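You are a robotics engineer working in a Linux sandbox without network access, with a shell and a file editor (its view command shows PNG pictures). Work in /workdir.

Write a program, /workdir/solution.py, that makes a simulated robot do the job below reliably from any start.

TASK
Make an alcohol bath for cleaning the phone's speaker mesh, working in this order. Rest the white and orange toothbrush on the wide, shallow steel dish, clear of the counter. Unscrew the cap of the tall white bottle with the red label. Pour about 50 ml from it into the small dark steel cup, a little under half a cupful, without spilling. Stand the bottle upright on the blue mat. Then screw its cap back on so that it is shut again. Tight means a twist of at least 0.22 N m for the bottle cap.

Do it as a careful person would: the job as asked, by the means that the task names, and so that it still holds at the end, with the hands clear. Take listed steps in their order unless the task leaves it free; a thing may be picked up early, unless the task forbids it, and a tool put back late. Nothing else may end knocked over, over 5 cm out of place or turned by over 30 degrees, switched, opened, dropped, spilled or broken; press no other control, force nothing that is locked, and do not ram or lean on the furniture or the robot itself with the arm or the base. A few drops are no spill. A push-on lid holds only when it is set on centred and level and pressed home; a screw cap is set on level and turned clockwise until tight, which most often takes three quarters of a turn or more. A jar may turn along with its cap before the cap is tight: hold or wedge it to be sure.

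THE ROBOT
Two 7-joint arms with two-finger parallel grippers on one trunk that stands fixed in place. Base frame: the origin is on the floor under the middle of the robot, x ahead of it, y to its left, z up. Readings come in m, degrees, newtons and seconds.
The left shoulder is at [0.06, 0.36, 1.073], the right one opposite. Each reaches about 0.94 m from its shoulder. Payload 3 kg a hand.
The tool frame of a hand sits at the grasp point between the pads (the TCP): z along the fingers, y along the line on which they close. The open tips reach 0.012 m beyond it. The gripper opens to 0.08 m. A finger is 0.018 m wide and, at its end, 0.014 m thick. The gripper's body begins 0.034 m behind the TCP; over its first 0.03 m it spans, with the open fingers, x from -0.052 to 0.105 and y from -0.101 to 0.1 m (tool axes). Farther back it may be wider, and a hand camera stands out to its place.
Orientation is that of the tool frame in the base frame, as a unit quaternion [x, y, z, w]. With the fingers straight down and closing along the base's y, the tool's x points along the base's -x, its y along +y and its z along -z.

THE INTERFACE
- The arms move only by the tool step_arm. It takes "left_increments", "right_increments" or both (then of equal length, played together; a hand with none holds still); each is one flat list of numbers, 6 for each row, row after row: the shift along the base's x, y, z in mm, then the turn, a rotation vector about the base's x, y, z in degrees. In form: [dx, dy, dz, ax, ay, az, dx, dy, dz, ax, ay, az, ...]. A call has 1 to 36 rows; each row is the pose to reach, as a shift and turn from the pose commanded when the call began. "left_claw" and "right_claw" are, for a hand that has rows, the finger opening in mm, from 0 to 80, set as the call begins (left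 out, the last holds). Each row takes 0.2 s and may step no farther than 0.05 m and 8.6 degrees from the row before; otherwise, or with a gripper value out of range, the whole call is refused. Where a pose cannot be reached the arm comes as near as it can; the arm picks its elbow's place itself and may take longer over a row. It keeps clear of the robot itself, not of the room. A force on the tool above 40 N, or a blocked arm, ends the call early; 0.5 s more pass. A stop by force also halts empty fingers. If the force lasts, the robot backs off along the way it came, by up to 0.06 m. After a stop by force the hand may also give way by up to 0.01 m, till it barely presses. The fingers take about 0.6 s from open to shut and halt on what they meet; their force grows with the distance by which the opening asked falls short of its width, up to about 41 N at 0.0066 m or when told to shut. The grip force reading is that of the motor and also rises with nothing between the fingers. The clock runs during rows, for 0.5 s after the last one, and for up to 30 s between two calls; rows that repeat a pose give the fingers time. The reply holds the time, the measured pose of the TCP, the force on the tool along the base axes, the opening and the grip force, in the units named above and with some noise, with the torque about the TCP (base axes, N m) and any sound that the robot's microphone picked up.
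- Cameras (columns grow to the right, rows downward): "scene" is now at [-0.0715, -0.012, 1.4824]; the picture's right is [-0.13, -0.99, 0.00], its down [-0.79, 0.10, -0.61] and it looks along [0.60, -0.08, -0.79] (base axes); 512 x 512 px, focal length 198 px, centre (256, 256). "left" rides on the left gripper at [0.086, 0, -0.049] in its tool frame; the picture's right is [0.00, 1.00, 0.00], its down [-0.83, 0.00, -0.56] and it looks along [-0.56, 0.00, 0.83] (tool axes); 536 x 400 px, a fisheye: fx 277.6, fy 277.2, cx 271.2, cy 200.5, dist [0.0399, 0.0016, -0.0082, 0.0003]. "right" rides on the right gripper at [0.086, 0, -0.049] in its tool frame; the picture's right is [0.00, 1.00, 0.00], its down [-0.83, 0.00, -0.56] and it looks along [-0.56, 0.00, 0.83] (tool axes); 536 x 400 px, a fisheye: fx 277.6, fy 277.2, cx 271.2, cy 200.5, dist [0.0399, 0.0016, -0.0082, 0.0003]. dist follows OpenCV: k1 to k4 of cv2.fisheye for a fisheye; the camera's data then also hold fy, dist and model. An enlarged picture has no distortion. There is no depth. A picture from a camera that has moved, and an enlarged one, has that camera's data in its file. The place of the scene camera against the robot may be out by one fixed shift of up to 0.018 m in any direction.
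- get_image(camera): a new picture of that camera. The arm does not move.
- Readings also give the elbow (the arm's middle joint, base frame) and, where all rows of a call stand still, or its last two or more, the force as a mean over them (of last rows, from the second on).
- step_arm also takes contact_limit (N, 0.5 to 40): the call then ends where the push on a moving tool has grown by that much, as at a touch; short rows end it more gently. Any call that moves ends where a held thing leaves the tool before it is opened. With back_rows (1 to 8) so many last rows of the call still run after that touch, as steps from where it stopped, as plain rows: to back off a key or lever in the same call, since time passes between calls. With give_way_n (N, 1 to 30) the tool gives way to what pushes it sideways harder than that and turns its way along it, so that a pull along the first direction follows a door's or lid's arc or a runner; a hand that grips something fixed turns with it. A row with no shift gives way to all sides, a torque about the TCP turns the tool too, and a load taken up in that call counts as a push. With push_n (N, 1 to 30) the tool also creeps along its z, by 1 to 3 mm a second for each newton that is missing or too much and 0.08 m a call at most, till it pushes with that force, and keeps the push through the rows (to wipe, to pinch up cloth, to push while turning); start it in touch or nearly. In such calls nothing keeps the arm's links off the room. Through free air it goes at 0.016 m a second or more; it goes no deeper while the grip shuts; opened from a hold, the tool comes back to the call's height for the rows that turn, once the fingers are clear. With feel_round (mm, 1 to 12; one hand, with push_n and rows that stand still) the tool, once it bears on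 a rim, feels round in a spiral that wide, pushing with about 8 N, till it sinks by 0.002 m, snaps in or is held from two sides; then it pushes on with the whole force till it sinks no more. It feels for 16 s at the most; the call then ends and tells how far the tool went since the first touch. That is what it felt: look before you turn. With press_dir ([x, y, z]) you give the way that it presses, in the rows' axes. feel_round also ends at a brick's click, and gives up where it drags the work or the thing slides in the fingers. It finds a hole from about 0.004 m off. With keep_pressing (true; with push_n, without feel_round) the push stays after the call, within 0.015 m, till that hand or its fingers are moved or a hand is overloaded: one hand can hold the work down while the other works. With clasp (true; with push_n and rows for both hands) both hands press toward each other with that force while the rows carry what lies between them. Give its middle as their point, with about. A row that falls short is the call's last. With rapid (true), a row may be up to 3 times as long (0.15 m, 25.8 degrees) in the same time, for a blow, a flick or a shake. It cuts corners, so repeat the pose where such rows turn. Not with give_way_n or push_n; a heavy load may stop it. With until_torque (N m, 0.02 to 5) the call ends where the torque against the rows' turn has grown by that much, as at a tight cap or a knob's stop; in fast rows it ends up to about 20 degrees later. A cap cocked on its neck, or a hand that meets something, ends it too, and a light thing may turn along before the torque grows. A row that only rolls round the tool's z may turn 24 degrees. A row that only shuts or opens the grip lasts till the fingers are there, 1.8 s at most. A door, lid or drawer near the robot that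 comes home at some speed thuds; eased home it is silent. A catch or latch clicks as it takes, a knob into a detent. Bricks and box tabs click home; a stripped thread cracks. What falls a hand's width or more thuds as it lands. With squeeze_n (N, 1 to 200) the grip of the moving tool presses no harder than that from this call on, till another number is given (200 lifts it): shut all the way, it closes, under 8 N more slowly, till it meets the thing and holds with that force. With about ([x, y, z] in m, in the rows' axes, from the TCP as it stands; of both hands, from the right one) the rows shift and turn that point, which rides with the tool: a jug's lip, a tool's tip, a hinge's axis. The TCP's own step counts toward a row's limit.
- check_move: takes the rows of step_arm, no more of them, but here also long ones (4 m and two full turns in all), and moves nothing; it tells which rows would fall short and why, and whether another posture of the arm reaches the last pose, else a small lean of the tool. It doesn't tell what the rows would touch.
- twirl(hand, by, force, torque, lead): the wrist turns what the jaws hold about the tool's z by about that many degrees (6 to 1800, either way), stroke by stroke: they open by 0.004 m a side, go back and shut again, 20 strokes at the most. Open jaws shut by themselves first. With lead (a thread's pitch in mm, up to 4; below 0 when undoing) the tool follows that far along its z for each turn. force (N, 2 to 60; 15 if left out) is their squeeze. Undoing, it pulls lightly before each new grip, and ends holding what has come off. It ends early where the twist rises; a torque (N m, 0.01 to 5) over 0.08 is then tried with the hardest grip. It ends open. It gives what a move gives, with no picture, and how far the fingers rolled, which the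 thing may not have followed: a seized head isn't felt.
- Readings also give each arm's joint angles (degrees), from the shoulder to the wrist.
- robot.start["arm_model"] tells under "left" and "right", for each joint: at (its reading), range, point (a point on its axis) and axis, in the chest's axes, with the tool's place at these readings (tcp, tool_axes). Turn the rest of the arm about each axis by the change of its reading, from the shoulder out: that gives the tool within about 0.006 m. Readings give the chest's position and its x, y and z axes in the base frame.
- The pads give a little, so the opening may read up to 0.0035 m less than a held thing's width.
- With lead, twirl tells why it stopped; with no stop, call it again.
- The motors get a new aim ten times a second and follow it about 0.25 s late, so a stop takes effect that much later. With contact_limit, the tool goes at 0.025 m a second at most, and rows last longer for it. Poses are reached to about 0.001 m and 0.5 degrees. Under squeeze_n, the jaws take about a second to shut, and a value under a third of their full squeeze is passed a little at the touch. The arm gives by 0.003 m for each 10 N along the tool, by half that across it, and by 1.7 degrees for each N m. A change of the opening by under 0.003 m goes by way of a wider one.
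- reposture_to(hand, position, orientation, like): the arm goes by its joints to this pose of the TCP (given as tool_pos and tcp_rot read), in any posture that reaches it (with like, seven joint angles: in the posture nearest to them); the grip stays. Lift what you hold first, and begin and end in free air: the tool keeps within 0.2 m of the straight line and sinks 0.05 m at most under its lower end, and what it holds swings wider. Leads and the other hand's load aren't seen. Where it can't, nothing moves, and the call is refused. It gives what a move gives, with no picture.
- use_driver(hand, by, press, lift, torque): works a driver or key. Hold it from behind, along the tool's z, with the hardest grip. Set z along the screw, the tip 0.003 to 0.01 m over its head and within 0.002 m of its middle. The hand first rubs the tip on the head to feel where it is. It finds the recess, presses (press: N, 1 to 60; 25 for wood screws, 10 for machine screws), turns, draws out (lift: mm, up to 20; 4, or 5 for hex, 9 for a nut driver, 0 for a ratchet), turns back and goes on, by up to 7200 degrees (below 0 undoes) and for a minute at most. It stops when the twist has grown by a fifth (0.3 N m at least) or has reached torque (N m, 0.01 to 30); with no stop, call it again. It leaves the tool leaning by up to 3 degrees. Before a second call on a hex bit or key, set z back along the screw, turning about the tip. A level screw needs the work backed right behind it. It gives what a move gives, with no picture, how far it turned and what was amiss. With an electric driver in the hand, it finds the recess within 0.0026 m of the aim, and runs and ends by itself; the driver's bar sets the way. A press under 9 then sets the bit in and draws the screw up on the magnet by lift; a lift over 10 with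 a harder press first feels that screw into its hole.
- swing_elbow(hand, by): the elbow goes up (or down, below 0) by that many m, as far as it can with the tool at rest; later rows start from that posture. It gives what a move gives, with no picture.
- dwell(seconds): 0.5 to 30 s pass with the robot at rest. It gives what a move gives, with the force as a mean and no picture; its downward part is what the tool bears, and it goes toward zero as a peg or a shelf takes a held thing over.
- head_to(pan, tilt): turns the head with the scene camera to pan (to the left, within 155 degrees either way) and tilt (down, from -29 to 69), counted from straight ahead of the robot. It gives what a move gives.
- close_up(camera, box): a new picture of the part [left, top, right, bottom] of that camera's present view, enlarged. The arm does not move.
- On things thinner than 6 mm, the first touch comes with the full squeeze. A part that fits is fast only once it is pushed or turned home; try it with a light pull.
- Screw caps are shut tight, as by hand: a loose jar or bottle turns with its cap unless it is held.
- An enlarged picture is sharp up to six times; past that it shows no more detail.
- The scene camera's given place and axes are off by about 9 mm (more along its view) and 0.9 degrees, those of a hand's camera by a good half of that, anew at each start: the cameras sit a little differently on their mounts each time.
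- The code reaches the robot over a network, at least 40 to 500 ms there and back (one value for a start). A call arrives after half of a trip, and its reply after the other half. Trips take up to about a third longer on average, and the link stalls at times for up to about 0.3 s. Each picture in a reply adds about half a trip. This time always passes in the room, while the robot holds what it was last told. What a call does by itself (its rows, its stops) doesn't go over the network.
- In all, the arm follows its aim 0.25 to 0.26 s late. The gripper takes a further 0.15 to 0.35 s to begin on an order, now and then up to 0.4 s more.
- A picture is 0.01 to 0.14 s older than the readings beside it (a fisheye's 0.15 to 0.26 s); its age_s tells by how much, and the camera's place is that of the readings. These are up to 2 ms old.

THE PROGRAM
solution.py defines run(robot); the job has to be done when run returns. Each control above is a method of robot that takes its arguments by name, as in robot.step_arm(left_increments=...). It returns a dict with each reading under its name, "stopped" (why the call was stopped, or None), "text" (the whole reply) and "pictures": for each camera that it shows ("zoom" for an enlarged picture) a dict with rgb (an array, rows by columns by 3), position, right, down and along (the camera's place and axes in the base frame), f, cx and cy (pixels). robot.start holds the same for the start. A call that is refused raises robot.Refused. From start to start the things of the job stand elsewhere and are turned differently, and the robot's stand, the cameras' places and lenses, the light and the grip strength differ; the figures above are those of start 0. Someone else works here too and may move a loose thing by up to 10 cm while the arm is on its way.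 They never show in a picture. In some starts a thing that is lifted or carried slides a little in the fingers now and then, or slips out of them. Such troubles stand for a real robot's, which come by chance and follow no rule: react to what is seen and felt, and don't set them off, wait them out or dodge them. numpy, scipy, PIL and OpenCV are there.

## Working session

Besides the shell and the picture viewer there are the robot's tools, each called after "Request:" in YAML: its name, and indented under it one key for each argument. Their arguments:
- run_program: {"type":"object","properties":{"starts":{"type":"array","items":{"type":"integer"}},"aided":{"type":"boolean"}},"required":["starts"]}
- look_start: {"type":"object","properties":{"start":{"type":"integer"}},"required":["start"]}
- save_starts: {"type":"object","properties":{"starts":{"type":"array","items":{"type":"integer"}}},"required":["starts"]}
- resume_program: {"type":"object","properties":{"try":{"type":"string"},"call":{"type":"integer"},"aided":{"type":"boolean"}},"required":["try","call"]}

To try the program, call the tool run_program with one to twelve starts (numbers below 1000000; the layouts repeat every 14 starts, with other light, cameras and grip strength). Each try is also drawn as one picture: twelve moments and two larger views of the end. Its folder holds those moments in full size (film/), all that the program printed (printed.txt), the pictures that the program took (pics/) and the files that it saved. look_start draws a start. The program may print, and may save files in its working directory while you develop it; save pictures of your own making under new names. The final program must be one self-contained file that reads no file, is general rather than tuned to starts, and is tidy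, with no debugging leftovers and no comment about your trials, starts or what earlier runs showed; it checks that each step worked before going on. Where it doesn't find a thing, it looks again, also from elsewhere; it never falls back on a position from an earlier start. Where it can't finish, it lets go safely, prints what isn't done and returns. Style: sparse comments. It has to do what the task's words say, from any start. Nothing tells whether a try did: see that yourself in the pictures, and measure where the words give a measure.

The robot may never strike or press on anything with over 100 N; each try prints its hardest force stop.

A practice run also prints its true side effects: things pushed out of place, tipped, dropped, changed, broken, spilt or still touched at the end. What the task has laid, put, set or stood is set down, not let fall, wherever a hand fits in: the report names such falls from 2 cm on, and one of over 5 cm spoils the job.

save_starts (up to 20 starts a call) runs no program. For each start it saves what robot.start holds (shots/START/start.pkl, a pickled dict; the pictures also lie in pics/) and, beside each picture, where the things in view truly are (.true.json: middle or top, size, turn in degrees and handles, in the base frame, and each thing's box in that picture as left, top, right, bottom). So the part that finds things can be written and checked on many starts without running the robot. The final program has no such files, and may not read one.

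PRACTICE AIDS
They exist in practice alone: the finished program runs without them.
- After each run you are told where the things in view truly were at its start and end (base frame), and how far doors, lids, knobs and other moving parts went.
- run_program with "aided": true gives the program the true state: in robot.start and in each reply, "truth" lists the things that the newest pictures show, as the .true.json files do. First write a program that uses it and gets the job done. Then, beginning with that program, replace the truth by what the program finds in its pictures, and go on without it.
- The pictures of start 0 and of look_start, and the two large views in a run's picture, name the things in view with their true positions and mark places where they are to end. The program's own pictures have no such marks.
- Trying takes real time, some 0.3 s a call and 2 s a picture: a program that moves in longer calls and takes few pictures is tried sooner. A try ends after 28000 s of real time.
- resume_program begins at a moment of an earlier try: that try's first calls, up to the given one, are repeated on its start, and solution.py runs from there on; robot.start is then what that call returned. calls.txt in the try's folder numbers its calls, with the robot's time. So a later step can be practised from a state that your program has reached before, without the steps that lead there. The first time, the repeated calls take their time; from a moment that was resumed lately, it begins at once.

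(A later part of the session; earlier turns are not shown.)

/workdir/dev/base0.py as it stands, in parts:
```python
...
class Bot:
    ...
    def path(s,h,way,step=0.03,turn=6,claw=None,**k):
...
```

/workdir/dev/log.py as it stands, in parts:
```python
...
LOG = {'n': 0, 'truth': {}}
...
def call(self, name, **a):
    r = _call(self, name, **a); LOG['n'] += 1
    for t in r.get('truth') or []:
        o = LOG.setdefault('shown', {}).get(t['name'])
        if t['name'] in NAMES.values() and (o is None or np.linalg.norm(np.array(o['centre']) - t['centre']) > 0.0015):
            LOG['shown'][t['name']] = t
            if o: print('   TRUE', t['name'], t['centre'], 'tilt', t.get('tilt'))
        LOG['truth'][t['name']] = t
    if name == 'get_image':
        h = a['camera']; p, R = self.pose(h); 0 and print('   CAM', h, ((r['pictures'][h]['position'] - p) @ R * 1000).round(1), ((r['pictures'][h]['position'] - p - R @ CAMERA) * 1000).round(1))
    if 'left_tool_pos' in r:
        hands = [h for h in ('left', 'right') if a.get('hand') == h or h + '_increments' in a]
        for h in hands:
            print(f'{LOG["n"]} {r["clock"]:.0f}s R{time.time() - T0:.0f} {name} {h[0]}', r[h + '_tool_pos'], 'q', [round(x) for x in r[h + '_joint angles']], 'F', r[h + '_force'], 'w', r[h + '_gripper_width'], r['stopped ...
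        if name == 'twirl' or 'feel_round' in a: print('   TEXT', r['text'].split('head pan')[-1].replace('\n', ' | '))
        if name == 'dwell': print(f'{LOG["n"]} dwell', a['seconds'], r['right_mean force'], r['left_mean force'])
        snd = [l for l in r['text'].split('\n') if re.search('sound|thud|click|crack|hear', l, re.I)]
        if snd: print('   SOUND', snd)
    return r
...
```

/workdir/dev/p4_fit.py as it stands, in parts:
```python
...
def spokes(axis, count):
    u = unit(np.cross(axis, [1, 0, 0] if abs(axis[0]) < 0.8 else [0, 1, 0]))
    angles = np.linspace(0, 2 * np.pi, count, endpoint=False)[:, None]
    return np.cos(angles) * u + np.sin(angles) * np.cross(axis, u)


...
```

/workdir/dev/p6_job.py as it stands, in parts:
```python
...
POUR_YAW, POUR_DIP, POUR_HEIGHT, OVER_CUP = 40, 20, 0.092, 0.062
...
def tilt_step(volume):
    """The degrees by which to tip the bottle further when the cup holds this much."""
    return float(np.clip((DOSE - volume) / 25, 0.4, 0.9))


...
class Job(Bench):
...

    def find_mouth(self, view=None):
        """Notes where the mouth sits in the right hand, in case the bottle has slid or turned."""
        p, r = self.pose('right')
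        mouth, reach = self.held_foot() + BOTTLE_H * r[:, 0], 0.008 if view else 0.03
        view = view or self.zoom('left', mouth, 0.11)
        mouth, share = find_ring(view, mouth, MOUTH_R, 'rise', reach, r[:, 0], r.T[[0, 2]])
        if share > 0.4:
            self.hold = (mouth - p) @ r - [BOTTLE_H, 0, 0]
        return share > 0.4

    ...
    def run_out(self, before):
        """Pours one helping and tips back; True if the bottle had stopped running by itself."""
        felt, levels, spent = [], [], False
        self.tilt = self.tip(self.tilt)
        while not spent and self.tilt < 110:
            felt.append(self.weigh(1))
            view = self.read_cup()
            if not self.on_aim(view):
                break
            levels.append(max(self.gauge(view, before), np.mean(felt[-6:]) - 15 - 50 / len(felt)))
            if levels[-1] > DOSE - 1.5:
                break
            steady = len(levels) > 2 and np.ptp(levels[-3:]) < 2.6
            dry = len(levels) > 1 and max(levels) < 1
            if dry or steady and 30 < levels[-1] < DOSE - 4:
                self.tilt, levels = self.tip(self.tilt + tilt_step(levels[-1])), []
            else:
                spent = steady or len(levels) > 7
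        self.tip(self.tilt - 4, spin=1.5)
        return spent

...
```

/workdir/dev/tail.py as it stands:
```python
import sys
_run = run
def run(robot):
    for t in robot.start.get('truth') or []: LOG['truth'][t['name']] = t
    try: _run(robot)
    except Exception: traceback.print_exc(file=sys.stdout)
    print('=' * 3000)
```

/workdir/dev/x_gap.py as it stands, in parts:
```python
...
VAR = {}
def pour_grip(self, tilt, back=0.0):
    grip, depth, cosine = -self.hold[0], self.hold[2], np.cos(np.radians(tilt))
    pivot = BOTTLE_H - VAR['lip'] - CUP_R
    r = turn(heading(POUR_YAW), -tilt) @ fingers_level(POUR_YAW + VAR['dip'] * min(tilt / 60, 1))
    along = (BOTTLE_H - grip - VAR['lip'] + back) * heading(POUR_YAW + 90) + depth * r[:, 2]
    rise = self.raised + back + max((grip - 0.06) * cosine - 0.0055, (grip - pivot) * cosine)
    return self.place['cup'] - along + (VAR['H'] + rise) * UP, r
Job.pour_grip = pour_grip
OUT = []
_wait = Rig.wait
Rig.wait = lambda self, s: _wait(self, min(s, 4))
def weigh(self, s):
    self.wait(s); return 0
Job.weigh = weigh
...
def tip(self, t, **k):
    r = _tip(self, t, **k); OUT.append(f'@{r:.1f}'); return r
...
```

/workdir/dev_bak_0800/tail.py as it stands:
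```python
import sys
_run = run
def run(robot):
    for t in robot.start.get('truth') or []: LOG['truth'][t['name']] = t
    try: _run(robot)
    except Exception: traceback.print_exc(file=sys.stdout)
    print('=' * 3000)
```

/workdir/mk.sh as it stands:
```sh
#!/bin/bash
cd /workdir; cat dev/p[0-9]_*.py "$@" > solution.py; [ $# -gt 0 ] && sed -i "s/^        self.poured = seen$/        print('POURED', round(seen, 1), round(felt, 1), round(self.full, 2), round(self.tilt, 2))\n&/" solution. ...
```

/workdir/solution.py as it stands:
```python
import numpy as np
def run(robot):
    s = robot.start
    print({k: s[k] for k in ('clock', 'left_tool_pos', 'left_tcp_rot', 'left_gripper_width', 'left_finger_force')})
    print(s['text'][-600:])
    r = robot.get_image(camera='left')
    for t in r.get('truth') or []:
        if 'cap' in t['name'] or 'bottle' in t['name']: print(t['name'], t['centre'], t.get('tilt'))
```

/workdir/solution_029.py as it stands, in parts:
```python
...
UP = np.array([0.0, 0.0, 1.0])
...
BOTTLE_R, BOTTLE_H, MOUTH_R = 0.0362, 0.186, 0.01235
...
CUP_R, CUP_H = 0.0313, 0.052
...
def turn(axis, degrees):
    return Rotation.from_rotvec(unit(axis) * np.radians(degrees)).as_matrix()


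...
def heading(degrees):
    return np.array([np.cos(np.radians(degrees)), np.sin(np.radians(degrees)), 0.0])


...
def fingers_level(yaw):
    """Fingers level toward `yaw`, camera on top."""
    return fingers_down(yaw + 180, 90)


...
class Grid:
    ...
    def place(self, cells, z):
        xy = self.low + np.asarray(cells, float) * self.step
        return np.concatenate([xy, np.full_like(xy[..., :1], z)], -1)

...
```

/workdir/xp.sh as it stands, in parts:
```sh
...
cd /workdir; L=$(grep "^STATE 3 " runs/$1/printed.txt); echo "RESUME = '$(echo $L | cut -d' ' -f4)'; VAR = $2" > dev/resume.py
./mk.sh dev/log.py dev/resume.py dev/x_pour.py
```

Request:
resume_program:
  try: "030_start307"
  call: 62
  aided: true

```text
start 307: the program ran to its end; ended at 166 s after 1 calls; force stops 0; side effects: alcohol bottle is still touched; alcohol bottle/cap is still touched; picture: runs/031_start307/film.png
truly, at the start (base frame, m): toothbrush middle [0.456, 0.033, 0.809], turned -113.0 degrees; steel parts dish middle [0.75, 0.11, 0.821], turned -90.0 degrees; alcohol bottle middle [0.495, -0.188, 0.893], turned 132.0 degrees; steel rinse cup middle [0.521, -0.449, 0.826], turned 175.0 degrees; silicone repair mat middle [0.528, 0.137, 0.802], turned -90.0 degrees; bottle cap middle [0.495, -0.188, 0.98], turned 132.0 degrees; pink swivel cap middle [0.655, 0.123, 0.808], turned to -0.0 degrees (shut 0.0, open 360.0); pink screwdriver middle [0.648, 0.068, 0.806], turned 83.0 degrees; sim tray middle [0.621, 0.136, 0.803], turned -100.0 degrees; sim card middle [0.621, 0.137, 0.803], turned -101.0 degrees; tape roll middle [0.708, 0.004, 0.816], turned -31.0 degrees; phone back cover middle [0.63, 0.223, 0.808], turned 94.0 degrees; rubber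 band middle [0.743, 0.203, 0.801], turned -86.0 degrees; glue tube middle [0.658, -0.049, 0.809], turned -165.0 degrees; camera gasket middle [0.511, 0.005, 0.803], turned -55.0 degrees; pry pick middle [0.521, 0.243, 0.802], turned -80.0 degrees
truly, at the end (base frame, m): toothbrush middle [0.456, 0.033, 0.809], turned -113.0 degrees; steel parts dish middle [0.75, 0.11, 0.821], turned -90.0 degrees; alcohol bottle middle [0.482, -0.123, 0.955], turned 122.0 degrees; steel rinse cup middle [0.521, -0.449, 0.826], turned 175.0 degrees; silicone repair mat middle [0.528, 0.137, 0.802], turned -90.0 degrees; bottle cap middle [0.545, 0.225, 1.117], turned 104.0 degrees; microfibre cloth middle [0.588, -0.124, 0.805]; black wrapper middle [0.587, -0.199, 0.8]; glue tube middle [0.658, -0.049, 0.809], turned -165.0 degrees; lead connector middle [0.654, -0.263, 0.802], turned -100.0 degrees; red lead middle [0.626, -0.298, 0.805]; teal phone middle [0.706, -0.214, 0.806], turned -89.0 degrees; short lead middle [0.682, -0.283, 0.803]; tape roll middle [0.708, 0.004, 0.816], turned -31.0 degrees; pink screwdriver middle [0.648, 0.068, 0.806], turned 83.0 degrees; battery pack middle [0.676, -0.326, 0.815], turned -37.0 degrees
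truly, parts that move: pink swivel cap turns from 0 (shut) to 360 (open) degrees: -0 at the start, -0 to -0 on the way, -0 at the end
{'clock': 165.0, 'left_tool_pos': [0.5457, 0.224, 1.1239], 'left_tcp_rot': [0.416, 0.903, 0.04, -0.095], 'left_gripper_width': 0.0318, 'left_finger_force': 38.9}
112.7, -4.4, 80.7, -31.3]
left_elbow: [0.122, 0.3333, 1.3947]
right_tool_pos: [0.479, -0.1258, 0.9377]
right_tcp_rot: [0.641, 0.299, 0.64, -0.301]
right_force: [0.9, -0.6, -2.3]
right_mean force: [0.12, 0.06, -2.56]
right_moment: [-0.02, -0.01, 0.01]
right_gripper_width: 0.0713
right_finger_force: 39.2
right_joint angles: [0.0, 6.8, 16.0, 159.5, 144.7, 77.5, 6.7]
right_elbow: [0.1767, -0.3379, 1.3765]
right joints allow a turn about the tool's z of: [110.0, -210.0]
chest position: [0.0, 0.0001, 1.0731]
chest axes: [[1.0, 0.0, 0.0], [0.0, 1.0, 0.0], [0.0, 0.0, 1.0]]
head pan, tilt: [-4.3, 45.4]
alcohol bottle [0.482, -0.123, 0.955] 0
bottle cap [0.545, 0.225, 1.117] 12
```

View /workdir/v/a.png

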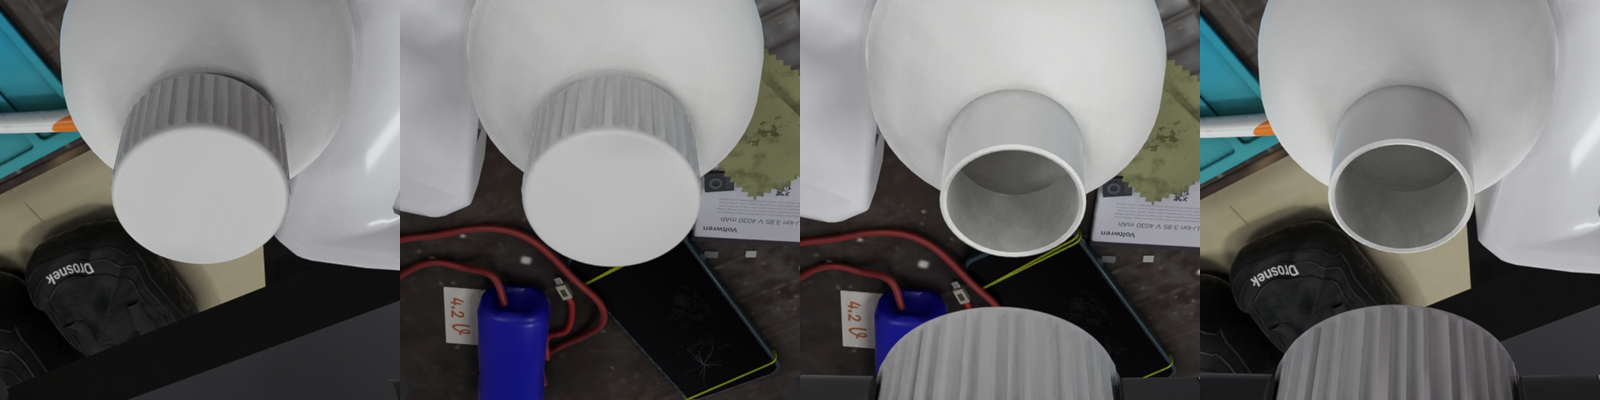

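Request:
resume_program:
  try: "030_start307"
  call: 81
  aided: true

```text
start 307: the program ran to its end; ended at 213 s after 1 calls; force stops 0; side effects: alcohol bottle is still touched; alcohol bottle/cap is still touched; picture: runs/032_start307/film.png
truly, at the start (base frame, m): toothbrush middle [0.456, 0.033, 0.809], turned -113.0 degrees; steel parts dish middle [0.75, 0.11, 0.821], turned -90.0 degrees; alcohol bottle middle [0.495, -0.188, 0.893], turned 132.0 degrees; steel rinse cup middle [0.521, -0.449, 0.826], turned 175.0 degrees; silicone repair mat middle [0.528, 0.137, 0.802], turned -90.0 degrees; bottle cap middle [0.495, -0.188, 0.98], turned 132.0 degrees; pink swivel cap middle [0.655, 0.123, 0.808], turned to -0.0 degrees (shut 0.0, open 360.0); pink screwdriver middle [0.648, 0.068, 0.806], turned 83.0 degrees; sim tray middle [0.621, 0.136, 0.803], turned -100.0 degrees; sim card middle [0.621, 0.137, 0.803], turned -101.0 degrees; tape roll middle [0.708, 0.004, 0.816], turned -31.0 degrees; phone back cover middle [0.63, 0.223, 0.808], turned 94.0 degrees; rubber band middle [0.743, 0.203, 0.801], turned -86.0 degrees; glue tube middle [0.658, -0.049, 0.809], turned -165.0 degrees; camera gasket middle [0.511, 0.005, 0.803], turned -55.0 degrees; pry pick middle [0.521, 0.243, 0.802], turned -80.0 degrees
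truly, at the end (base frame, m): toothbrush middle [0.456, 0.033, 0.809], turned -113.0 degrees; steel parts dish middle [0.75, 0.11, 0.821], turned -90.0 degrees; alcohol bottle middle [0.61, -0.554, 0.954], turned 113.0 degrees; steel rinse cup middle [0.521, -0.449, 0.826], turned 175.0 degrees; silicone repair mat middle [0.528, 0.137, 0.802], turned -90.0 degrees; bottle cap middle [0.49, -0.253, 1.156], turned 70.0 degrees; main board middle [0.5, -0.53, 0.801], turned -78.0 degrees; pliers middle [0.5, -0.658, 0.808], turned -10.0 degrees; insulating tape middle [0.82, -0.53, 0.809], turned -90.0 degrees; spring clamp middle [0.821, -0.664, 0.814], turned -70.0 degrees; battery pack middle [0.676, -0.326, 0.815], turned -37.0 degrees; red lead middle [0.626, -0.298, 0.805]; kitchen scale middle [0.58, -0.82, 0.809], turned -90.0 degrees; short lead middle [0.682, -0.283, 0.803]; lead connector middle [0.654, -0.263, 0.802], turned -100.0 degrees; power bank middle [0.8, -0.84, 0.808], turned -85.0 degrees
truly, parts that move: pink swivel cap turns from 0 (shut) to 360 (open) degrees: -0 at the start, -0 to -0 on the way, -0 at the end
{'clock': 212.2, 'left_tool_pos': [0.4898, -0.2497, 1.1616], 'left_tcp_rot': [0.633, 0.735, -0.162, 0.182], 'left_gripper_width': 0.0318, 'left_finger_force': 38.9}
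49.0, -24.3]
left_elbow: [0.232, 0.2493, 1.3307]
right_tool_pos: [0.6074, -0.5568, 0.9364]
right_tcp_rot: [0.663, 0.244, 0.664, -0.246]
right_force: [0.9, -0.6, -2.3]
right_mean force: [0.14, 0.06, -2.6]
right_moment: [-0.02, -0.01, 0.01]
right_gripper_width: 0.0713
right_finger_force: 39.2
right_joint angles: [-28.5, 28.0, -11.7, 124.8, 102.0, 90.0, 28.3]
right_elbow: [0.2457, -0.4809, 1.3135]
left joints allow a turn about the tool's z of: [200.0, -150.0]
chest position: [0.0001, -0.0, 1.0731]
chest axes: [[1.0, 0.0, -0.0001], [0.0, 1.0, 0.0], [0.0001, 0.0, 1.0]]
head pan, tilt: [-4.3, 45.4]
alcohol bottle [0.61, -0.554, 0.954] 0
bottle cap [0.49, -0.253, 1.156] 28
```

```bash
cd /workdir && ls runs | tail -3 && sed -n 140,200p runs/030_start307/calls.txt
```

```text
030_start311
031_start307
032_start307
140 305.3 s dwell
141 305.5 s close_up
142 307.5 s dwell
143 307.8 s close_up
144 309.7 s dwell
145 310.0 s close_up
146 311.9 s dwell
147 312.2 s close_up
148 314.2 s dwell
149 314.5 s close_up
150 316.5 s step_arm
151 318.2 s dwell
152 318.5 s close_up
153 320.4 s dwell
154 320.7 s close_up
155 322.7 s dwell
156 322.9 s close_up
157 324.9 s dwell
158 325.2 s close_up
159 327.0 s step_arm
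160 328.7 s dwell
161 329.0 s close_up
162 331.4 s step_arm
163 336.1 s dwell
164 336.5 s close_up
165 343.0 s step_arm
166 343.3 s get_image
167 344.2 s close_up
```

```bash
cd /workdir && cp solution_029.py solution.py && python3 -c "
from PIL import Image
import glob, numpy as np
fs=sorted(glob.glob('runs/030_start307/film/*.png'))[7:]
ims=[Image.open(f).convert('RGB') for f in fs]
out=Image.new('RGB',(1500,900))
for i,im in enumerate(ims):
    out.paste(im.crop((340,125,400,185)).resize((300,300),Image.LANCZOS),(i*300,0))
    out.paste(im.crop((270,170,420,320)).resize((300,300),Image.LANCZOS),(i*300,300))
    if i:
        d=np.abs(np.array(im).astype(int)-np.array(ims[i-1]).astype(int)).clip(0,63)*4
        out.paste(Image.fromarray(d.astype('uint8')).crop((120,0,520,400)).resize((300,300),Image.LANCZOS),(i*300,600))
out.save('v/a.png'); print(fs)
"
```

```text
['runs/030_start307/film/07_194s.png', 'runs/030_start307/film/08_217s.png', 'runs/030_start307/film/09_259s.png', 'runs/030_start307/film/10_293s.png', 'runs/030_start307/film/11_345s.png']
```

View /workdir/v/a.png

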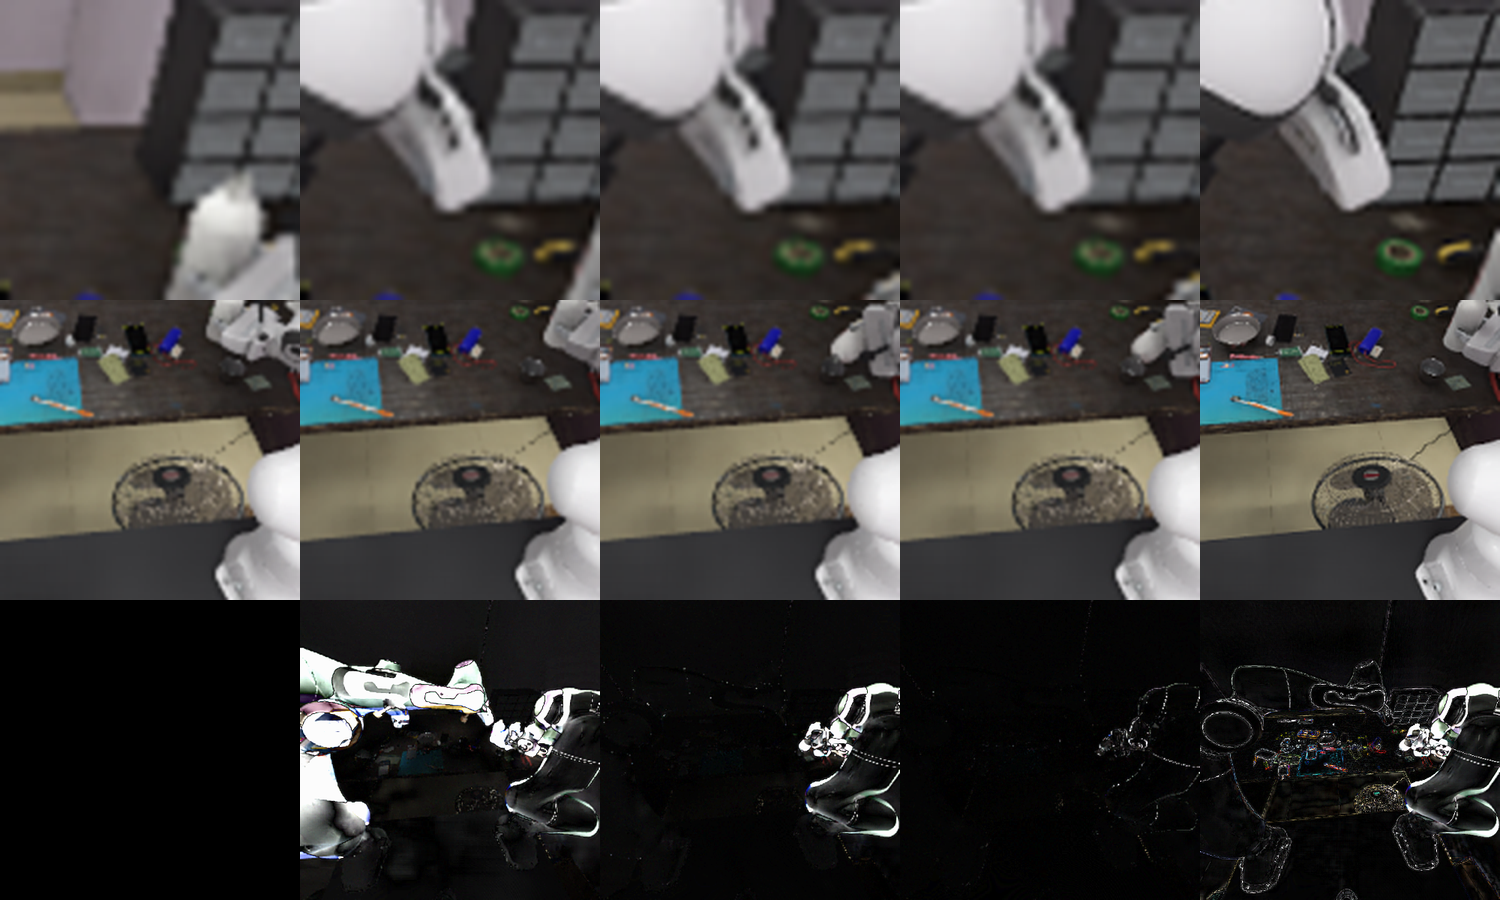

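```bash
cd /workdir && for d in runs/030_start*; do echo $d $(cut -c1-110 $d/printed.txt | head -1); done; echo; for d in runs/028_start*; do echo $d $(grep -A1 -m1 "<< aim" $d/printed.txt | tail -1 | cut -c1-10) $(grep -B12 -m1 "<< aim" $d/printed.txt | grep "step_arm r" | tail -1 | cut -c1-120); done; cat dev/kin.py | head -60; cat sum.sh; cat dev/cups.py
```

```text
runs/030_start300 {'lip': 0.002, 'H': 0.084, 'dip': 30} AIM raised 0 q[3, 18, -21, 134, 101, 57, -46] @84.9 0 0 @85.5 0 0 @86.6
runs/030_start301 {'lip': 0.002, 'H': 0.084, 'dip': 30} AIM raised 0 q[-20, 33, -13, 111, 85, 64, -37] @85.2 0 0 @85.7 0 0 @86.6
runs/030_start302 {'lip': 0.002, 'H': 0.084, 'dip': 30} AIM raised 0 q[-89, 46, 77, 142, 87, 12, -56] @84.6 0 0 @85.7 0 0 @86.0
runs/030_start303 {'lip': 0.012, 'H': 0.089, 'dip': 26} AIM raised 0 q[2, 29, -29, 122, 100, 68, -42] @84.9 0 0 @86.0 0 0 @86.8
runs/030_start304 {'lip': 0.012, 'H': 0.089, 'dip': 26} AIM raised 0 q[-13, 21, -18, 130, 93, 66, -46] @85.4 0 0 @86.1 0 0 @87.1
runs/030_start305 {'lip': 0.012, 'H': 0.089, 'dip': 26} AIM raised 0 q[-18, 41, -16, 99, 90, 69, -34] @85.1 0 0 @85.8 0 0 @86.9
runs/030_start306 Traceback (most recent call last):
runs/030_start307 {'lip': 0.002, 'H': 0.084, 'dip': 30} AIM raised 0 q[-18, 22, -15, 128, 88, 63, -44] @85.1 0 1 @86.2 0 0 @86.9
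runs/030_start308 {'lip': 0.012, 'H': 0.089, 'dip': 26} AIM raised 0 q[2, 22, -21, 130, 104, 61, -46] @85.2 0 0 @85.9 0 0 @87.0
runs/030_start309 {'lip': 0.012, 'H': 0.089, 'dip': 26} AIM raised 0 q[-9, 16, -10, 138, 103, 58, -51] @84.8 1 1 @86.2 1 1 @86.9
runs/030_start310 Traceback (most recent call last):
runs/030_start311 Traceback (most recent call last):

runs/028_start200 140 dwell 138 317s R1036 step_arm r [0.5829, -0.4635, 0.8961] q [2, 20, -29, 137, 104, 72, -52] F [0.7, 0.2, -2.6] w 0.0707
runs/028_start201 111 dwell 109 255s R756 step_arm r [0.6336, -0.5279, 0.8951] q [-49, 28, 20, 122, 87, 58, -47] F [-0.9, -0.3, -3.5] w 0.0713
runs/028_start202 120 dwell 118 270s R801 step_arm r [0.6247, -0.4367, 0.8946] q [2, 23, -25, 131, 107, 68, -50] F [-0.3, 0.4, -2.0] w 0.0717
runs/028_start203 189 dwell 187 393s R1457 step_arm r [0.6474, -0.5634, 0.8968] q [-27, 30, -8, 116, 92, 70, -44] F [-0.5, 0.5, -2.3] w 0.0709
runs/028_start204 124 dwell 122 261s R766 step_arm r [0.5596, -0.3877, 0.8944] q [-91, 42, 73, 143, 95, 27, -66] F [-0.5, -0.9, -2.1] w 0.0718
runs/028_start205 123 dwell 121 238s R768 step_arm r [0.656, -0.4956, 0.8943] q [2, 31, -30, 122, 105, 74, -45] F [0.0, -0.3, -2.4] w 0.0715
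runs/028_start206 122 dwell 120 264s R814 step_arm r [0.6034, -0.5366, 0.8942] q [-15, 26, -20, 126, 95, 74, -49] F [-0.1, 0.5, -2.7] w 0.072
runs/028_start207 128 dwell 126 249s R800 step_arm r [0.7167, -0.5965, 0.8958] q [-20, 41, -16, 100, 95, 73, -37] F [0.6, 0.4, -2.1] w 0.071
runs/028_start208 124 dwell 122 284s R870 step_arm r [0.654, -0.514, 0.8947] q [-12, 29, -18, 120, 100, 71, -45] F [-0.4, 0.0, -3.1] w 0.0721
runs/028_start209 124 dwell 122 275s R847 step_arm r [0.5856, -0.5317, 0.8951] q [-21, 23, -14, 130, 94, 72, -50] F [0.2, -0.6, -1.6] w 0.0717
runs/028_start210 118 dwell 116 255s R776 step_arm r [0.6386, -0.4286, 0.894] q [2, 24, -22, 130, 108, 67, -49] F [-0.7, -0.3, -1.9] w 0.0706
runs/028_start211 113 dwell 111 254s R762 step_arm r [0.5957, -0.4217, 0.8944] q [-10, 18, -11, 137, 106, 64, -53] F [0.3, -0.8, -2.5] w 0.0707
import numpy as np, pickle
from scipy.spatial.transform import Rotation as Rot
def rot(axis,deg):
    a=np.asarray(axis,float); x,y,z=a/np.linalg.norm(a); t=np.radians(deg); c,s=np.cos(t),np.sin(t); C=1-c
    return np.array([[c+x*x*C,x*y*C-z*s,x*z*C+y*s],[y*x*C+z*s,c+y*y*C,y*z*C-x*s],[z*x*C-y*s,z*y*C+x*s,c+z*z*C]])
class Kin:
    def __init__(s,start,hand):
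        m=start['arm_model'][hand]; s.at=np.array(m['at']); s.rng=np.array(m['range'])
        c=np.array(start['chest position'])
        s.pt=np.array(m['point'])+c; s.ax=np.array(m['axis']); s.tcp=np.array(m['tcp'])+c; s.R0=np.array(m['tool_axes']).T
    def fk(s,q):
        R=np.eye(3); t=np.zeros(3); P=[];A=[]
        for i in range(7):
            P.append(R@s.pt[i]+t); A.append(R@s.ax[i])
            Ri=rot(s.ax[i],q[i]-s.at[i]); t=t+R@(s.pt[i]-Ri@s.pt[i]); R=R@Ri
        return R@s.tcp+t,R@s.R0,np.array(P),np.array(A)
    def ik(s,p,R,q0,it=80,null=0.0):
        q=np.array(q0,float); mid=s.rng.mean(1); half=(s.rng[:,1]-s.rng[:,0])/2
        for k in range(it):
            t,Rt,P,A=s.fk(q)
            e=np.r_[p-t,0.3*Rot.from_matrix(R@Rt.T).as_rotvec()]
            if np.linalg.norm(e)<3e-4 and (not null or k>10): break
            J=np.vstack([np.cross(A,t-P).T,0.3*A.T])
            Ji=J.T@np.linalg.inv(J@J.T+1e-4*np.eye(6))
            dq=np.degrees(Ji@e)
            if null: dq+=(np.eye(7)-Ji@J)@(-null*((q-mid)/half)**5*20)
            dq*=min(1,20/max(abs(dq).max(),1e-9))
            q=np.clip(q+dq,s.rng[:,0],s.rng[:,1])
        return q,np.linalg.norm(e)
    def margin(s,q): return np.minimum(q-s.rng[:,0],s.rng[:,1]-q)
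def side(psi,up=1,pitch=0):
    d=np.array([np.cos(np.radians(psi)),np.sin(np.radians(psi)),0]); x=np.array([0,0,up*1.]); y=np.cross(d,x)
    R=np.c_[x,y,d]
    return rot(np.cross([0,0,1],d),pitch)@R
#!/bin/bash
# sum.sh RUNPREFIX : short account of each try
for d in /workdir/runs/$1*; do echo "## $(basename $d)"; grep -E "^ALL DONE|^Done|^Stopped|^Not done|^A hand|^POURED|SLIPPED|Trouble|Refused|Error|SOUND|fell short|^>> (seek|put_back|unscrew|aim|take_bottle|pick_brush|seat_cap|fetch|put_brush)|left the|blocked|slipp|above 40|TEXT" $d/printed.txt | sed 's/, tilt: \[[^]]*\] |//; s/; the commanded.*//; s/^>> //; s/ ()//; /ALL DONE/!s/ (\[.*//; s/ALL DONE.*poured/DONE/; s/TEXT//; s/fingers rolled: //; s/| strokes.*stopped://; s/it has come off its thread and is still held/off/; s/the twist at the wrist rose to the torque asked for/tight/; s/stopped in row 2 (left hand): it sank and bears again, or is held from two sides/sank/; s/  */ /g' | cut -c1-${W:-150} | tr '\n' ';' ; echo; grep GRIP $d/printed.txt | awk '{a=int($2*1000);b=int($4*1000); if ((a-pa)^2>9||(b-pb)^2>9) {printf "%d/%d ", a, b; pa=a; pb=b}}'; grep TRUE $d/printed.txt | grep 'dish\|cup\|mat' | tr '\n' ';'; echo; done
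import cv2,glob,numpy as np,sys
ims=[]
for d in sorted(glob.glob(f'/workdir/runs/{sys.argv[1]}_*')):
    fs=sorted(glob.glob(d+'/pics/*zoom.png'))
    if len(fs)<8: continue
    im=cv2.imread(fs[-5]); h,w=im.shape[:2]
    im=cv2.resize((255*(im[:int(h*.8),int(w*.1):int(w*.9)]/255.)**0.7).astype(np.uint8)[::-1,::-1],(330,330),interpolation=cv2.INTER_AREA)
    cv2.putText(im,d.split('_')[-1],(3,322),0,0.5,(0,255,255),1); ims.append(im)
while len(ims)%4: ims.append(ims[0]*0)
cv2.imwrite('/workdir/v/a.png',np.vstack([np.hstack(ims[i:i+4]) for i in range(0,len(ims),4)]))
```

```bash
cd /workdir && for s in 306 310 311; do tail -n 4 runs/030_start$s/printed.txt | cut -c1-420; echo; done; grep -n "WALL_HEIGHTS =\|POUR_DIP\|POUR_HEIGHT\|self.tilt = self.tip" dev/p[0-9]_*.py
```

```text
  File "solution.py", line 1292, in pour
    raise Trouble(f'the cup holds only about {self.poured:.0f} ml')
<run_path>.Trouble: the cup holds only about 34 ml
{'lip': 0.012, 'H': 0.089, 'dip': 26} AIM raised 0 q[-9, 28, -18, 120, 96, 65, -43] @84.9 0 0 @85.6 0 0 @86.4 0 0 @87.4 0 0 @88.1 93 @84.7 17 P17 @87.7 18 20 21 22 @83.8 23 P23 @88.7 93 @84.5 28 P28 @88.8 92 @85.1 32 P32 @88.5 93 @84.5 32 P32 @88.5 91 @84.5 34 P34 @88.6 92 @84.7 34 P34 @88.3 91 @84.4 34 P34 @88.2 92 @84.6 34 P34 @88.0 90 @84.1 34 P34 @87.8 91 @83.9 34 P34 @87.5 34 34 34 @88.1 92 @84.6 34 P34 @87.4 92

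  File "solution.py", line 1292, in pour
    raise Trouble(f'the cup holds only about {self.poured:.0f} ml')
<run_path>.Trouble: the cup holds only about 0 ml
{'lip': 0.012, 'H': 0.089, 'dip': 26} AIM raised 0 q[-25, 37, 1, 103, 88, 57, -35] @85.0 0 0 @85.7 0 0 @86.4 92 @82.5 0 P0 @86.6 93 @82.9 0 P0 @86.5 94 @82.7 0 P0 @86.2 93 @82.5 0 P0 @85.9 93 @82.0 0 P0 @85.6 93 @82.0 0 P0 @85.2 0 0 @86.2 90 @82.6 0 P0 @85.9 93 @82.3 0 P0 @85.7 0 0 @86.4 91 @82.8 0 P0 @86.3 92 @82.4 0 P0 @86.3 92 @82.3 0 P0 @85.7 0 0 @87.0 89 @83.2 0 P0 @86.7 93 @82.9 0 P0 @86.6 90 @82.7 0 P0 @86.3 9

  File "solution.py", line 1292, in pour
    raise Trouble(f'the cup holds only about {self.poured:.0f} ml')
<run_path>.Trouble: the cup holds only about 23 ml
{'lip': 0.012, 'H': 0.089, 'dip': 26} AIM raised 0 q[-12, 41, -18, 98, 94, 66, -33] @84.7 0 0 @85.7 0 0 @86.8 93 @82.8 0 P0 @86.5 0 0 @87.6 93 @83.9 6 P6 @87.1 93 @83.3 7 P7 @86.9 7 7 7 @83.3 7 P7 @87.4 8 10 12 13 93 @83.9 15 P15 @86.8 15 16 15 @83.1 15 P15 @87.4 15 15 15 @83.9 15 P15 @87.8 92 @83.7 18 P18 @88.0 93 @84.5 22 P22 @87.7 92 @83.7 22 P22 @87.3 92 @83.7 23 P23 @87.3 92 @83.4 23 P23 @87.2 92 @83.3 23 P23 @8

dev/p4_fit.py:1:WALL_HEIGHTS = np.arange(0.040, 0.001, -0.00025)
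dev/p6_job.py:9:POUR_YAW, POUR_DIP, POUR_HEIGHT, OVER_CUP = 40, 20, 0.092, 0.062
dev/p6_job.py:503:        r = turn(heading(POUR_YAW), -tilt) @ fingers_level(POUR_YAW + POUR_DIP * min(tilt / 60, 1))
dev/p6_job.py:504:        return self.place['cup'] - along + (POUR_HEIGHT + rise) * UP, r
dev/p6_job.py:575:        self.tilt = self.tip(self.tilt)
```

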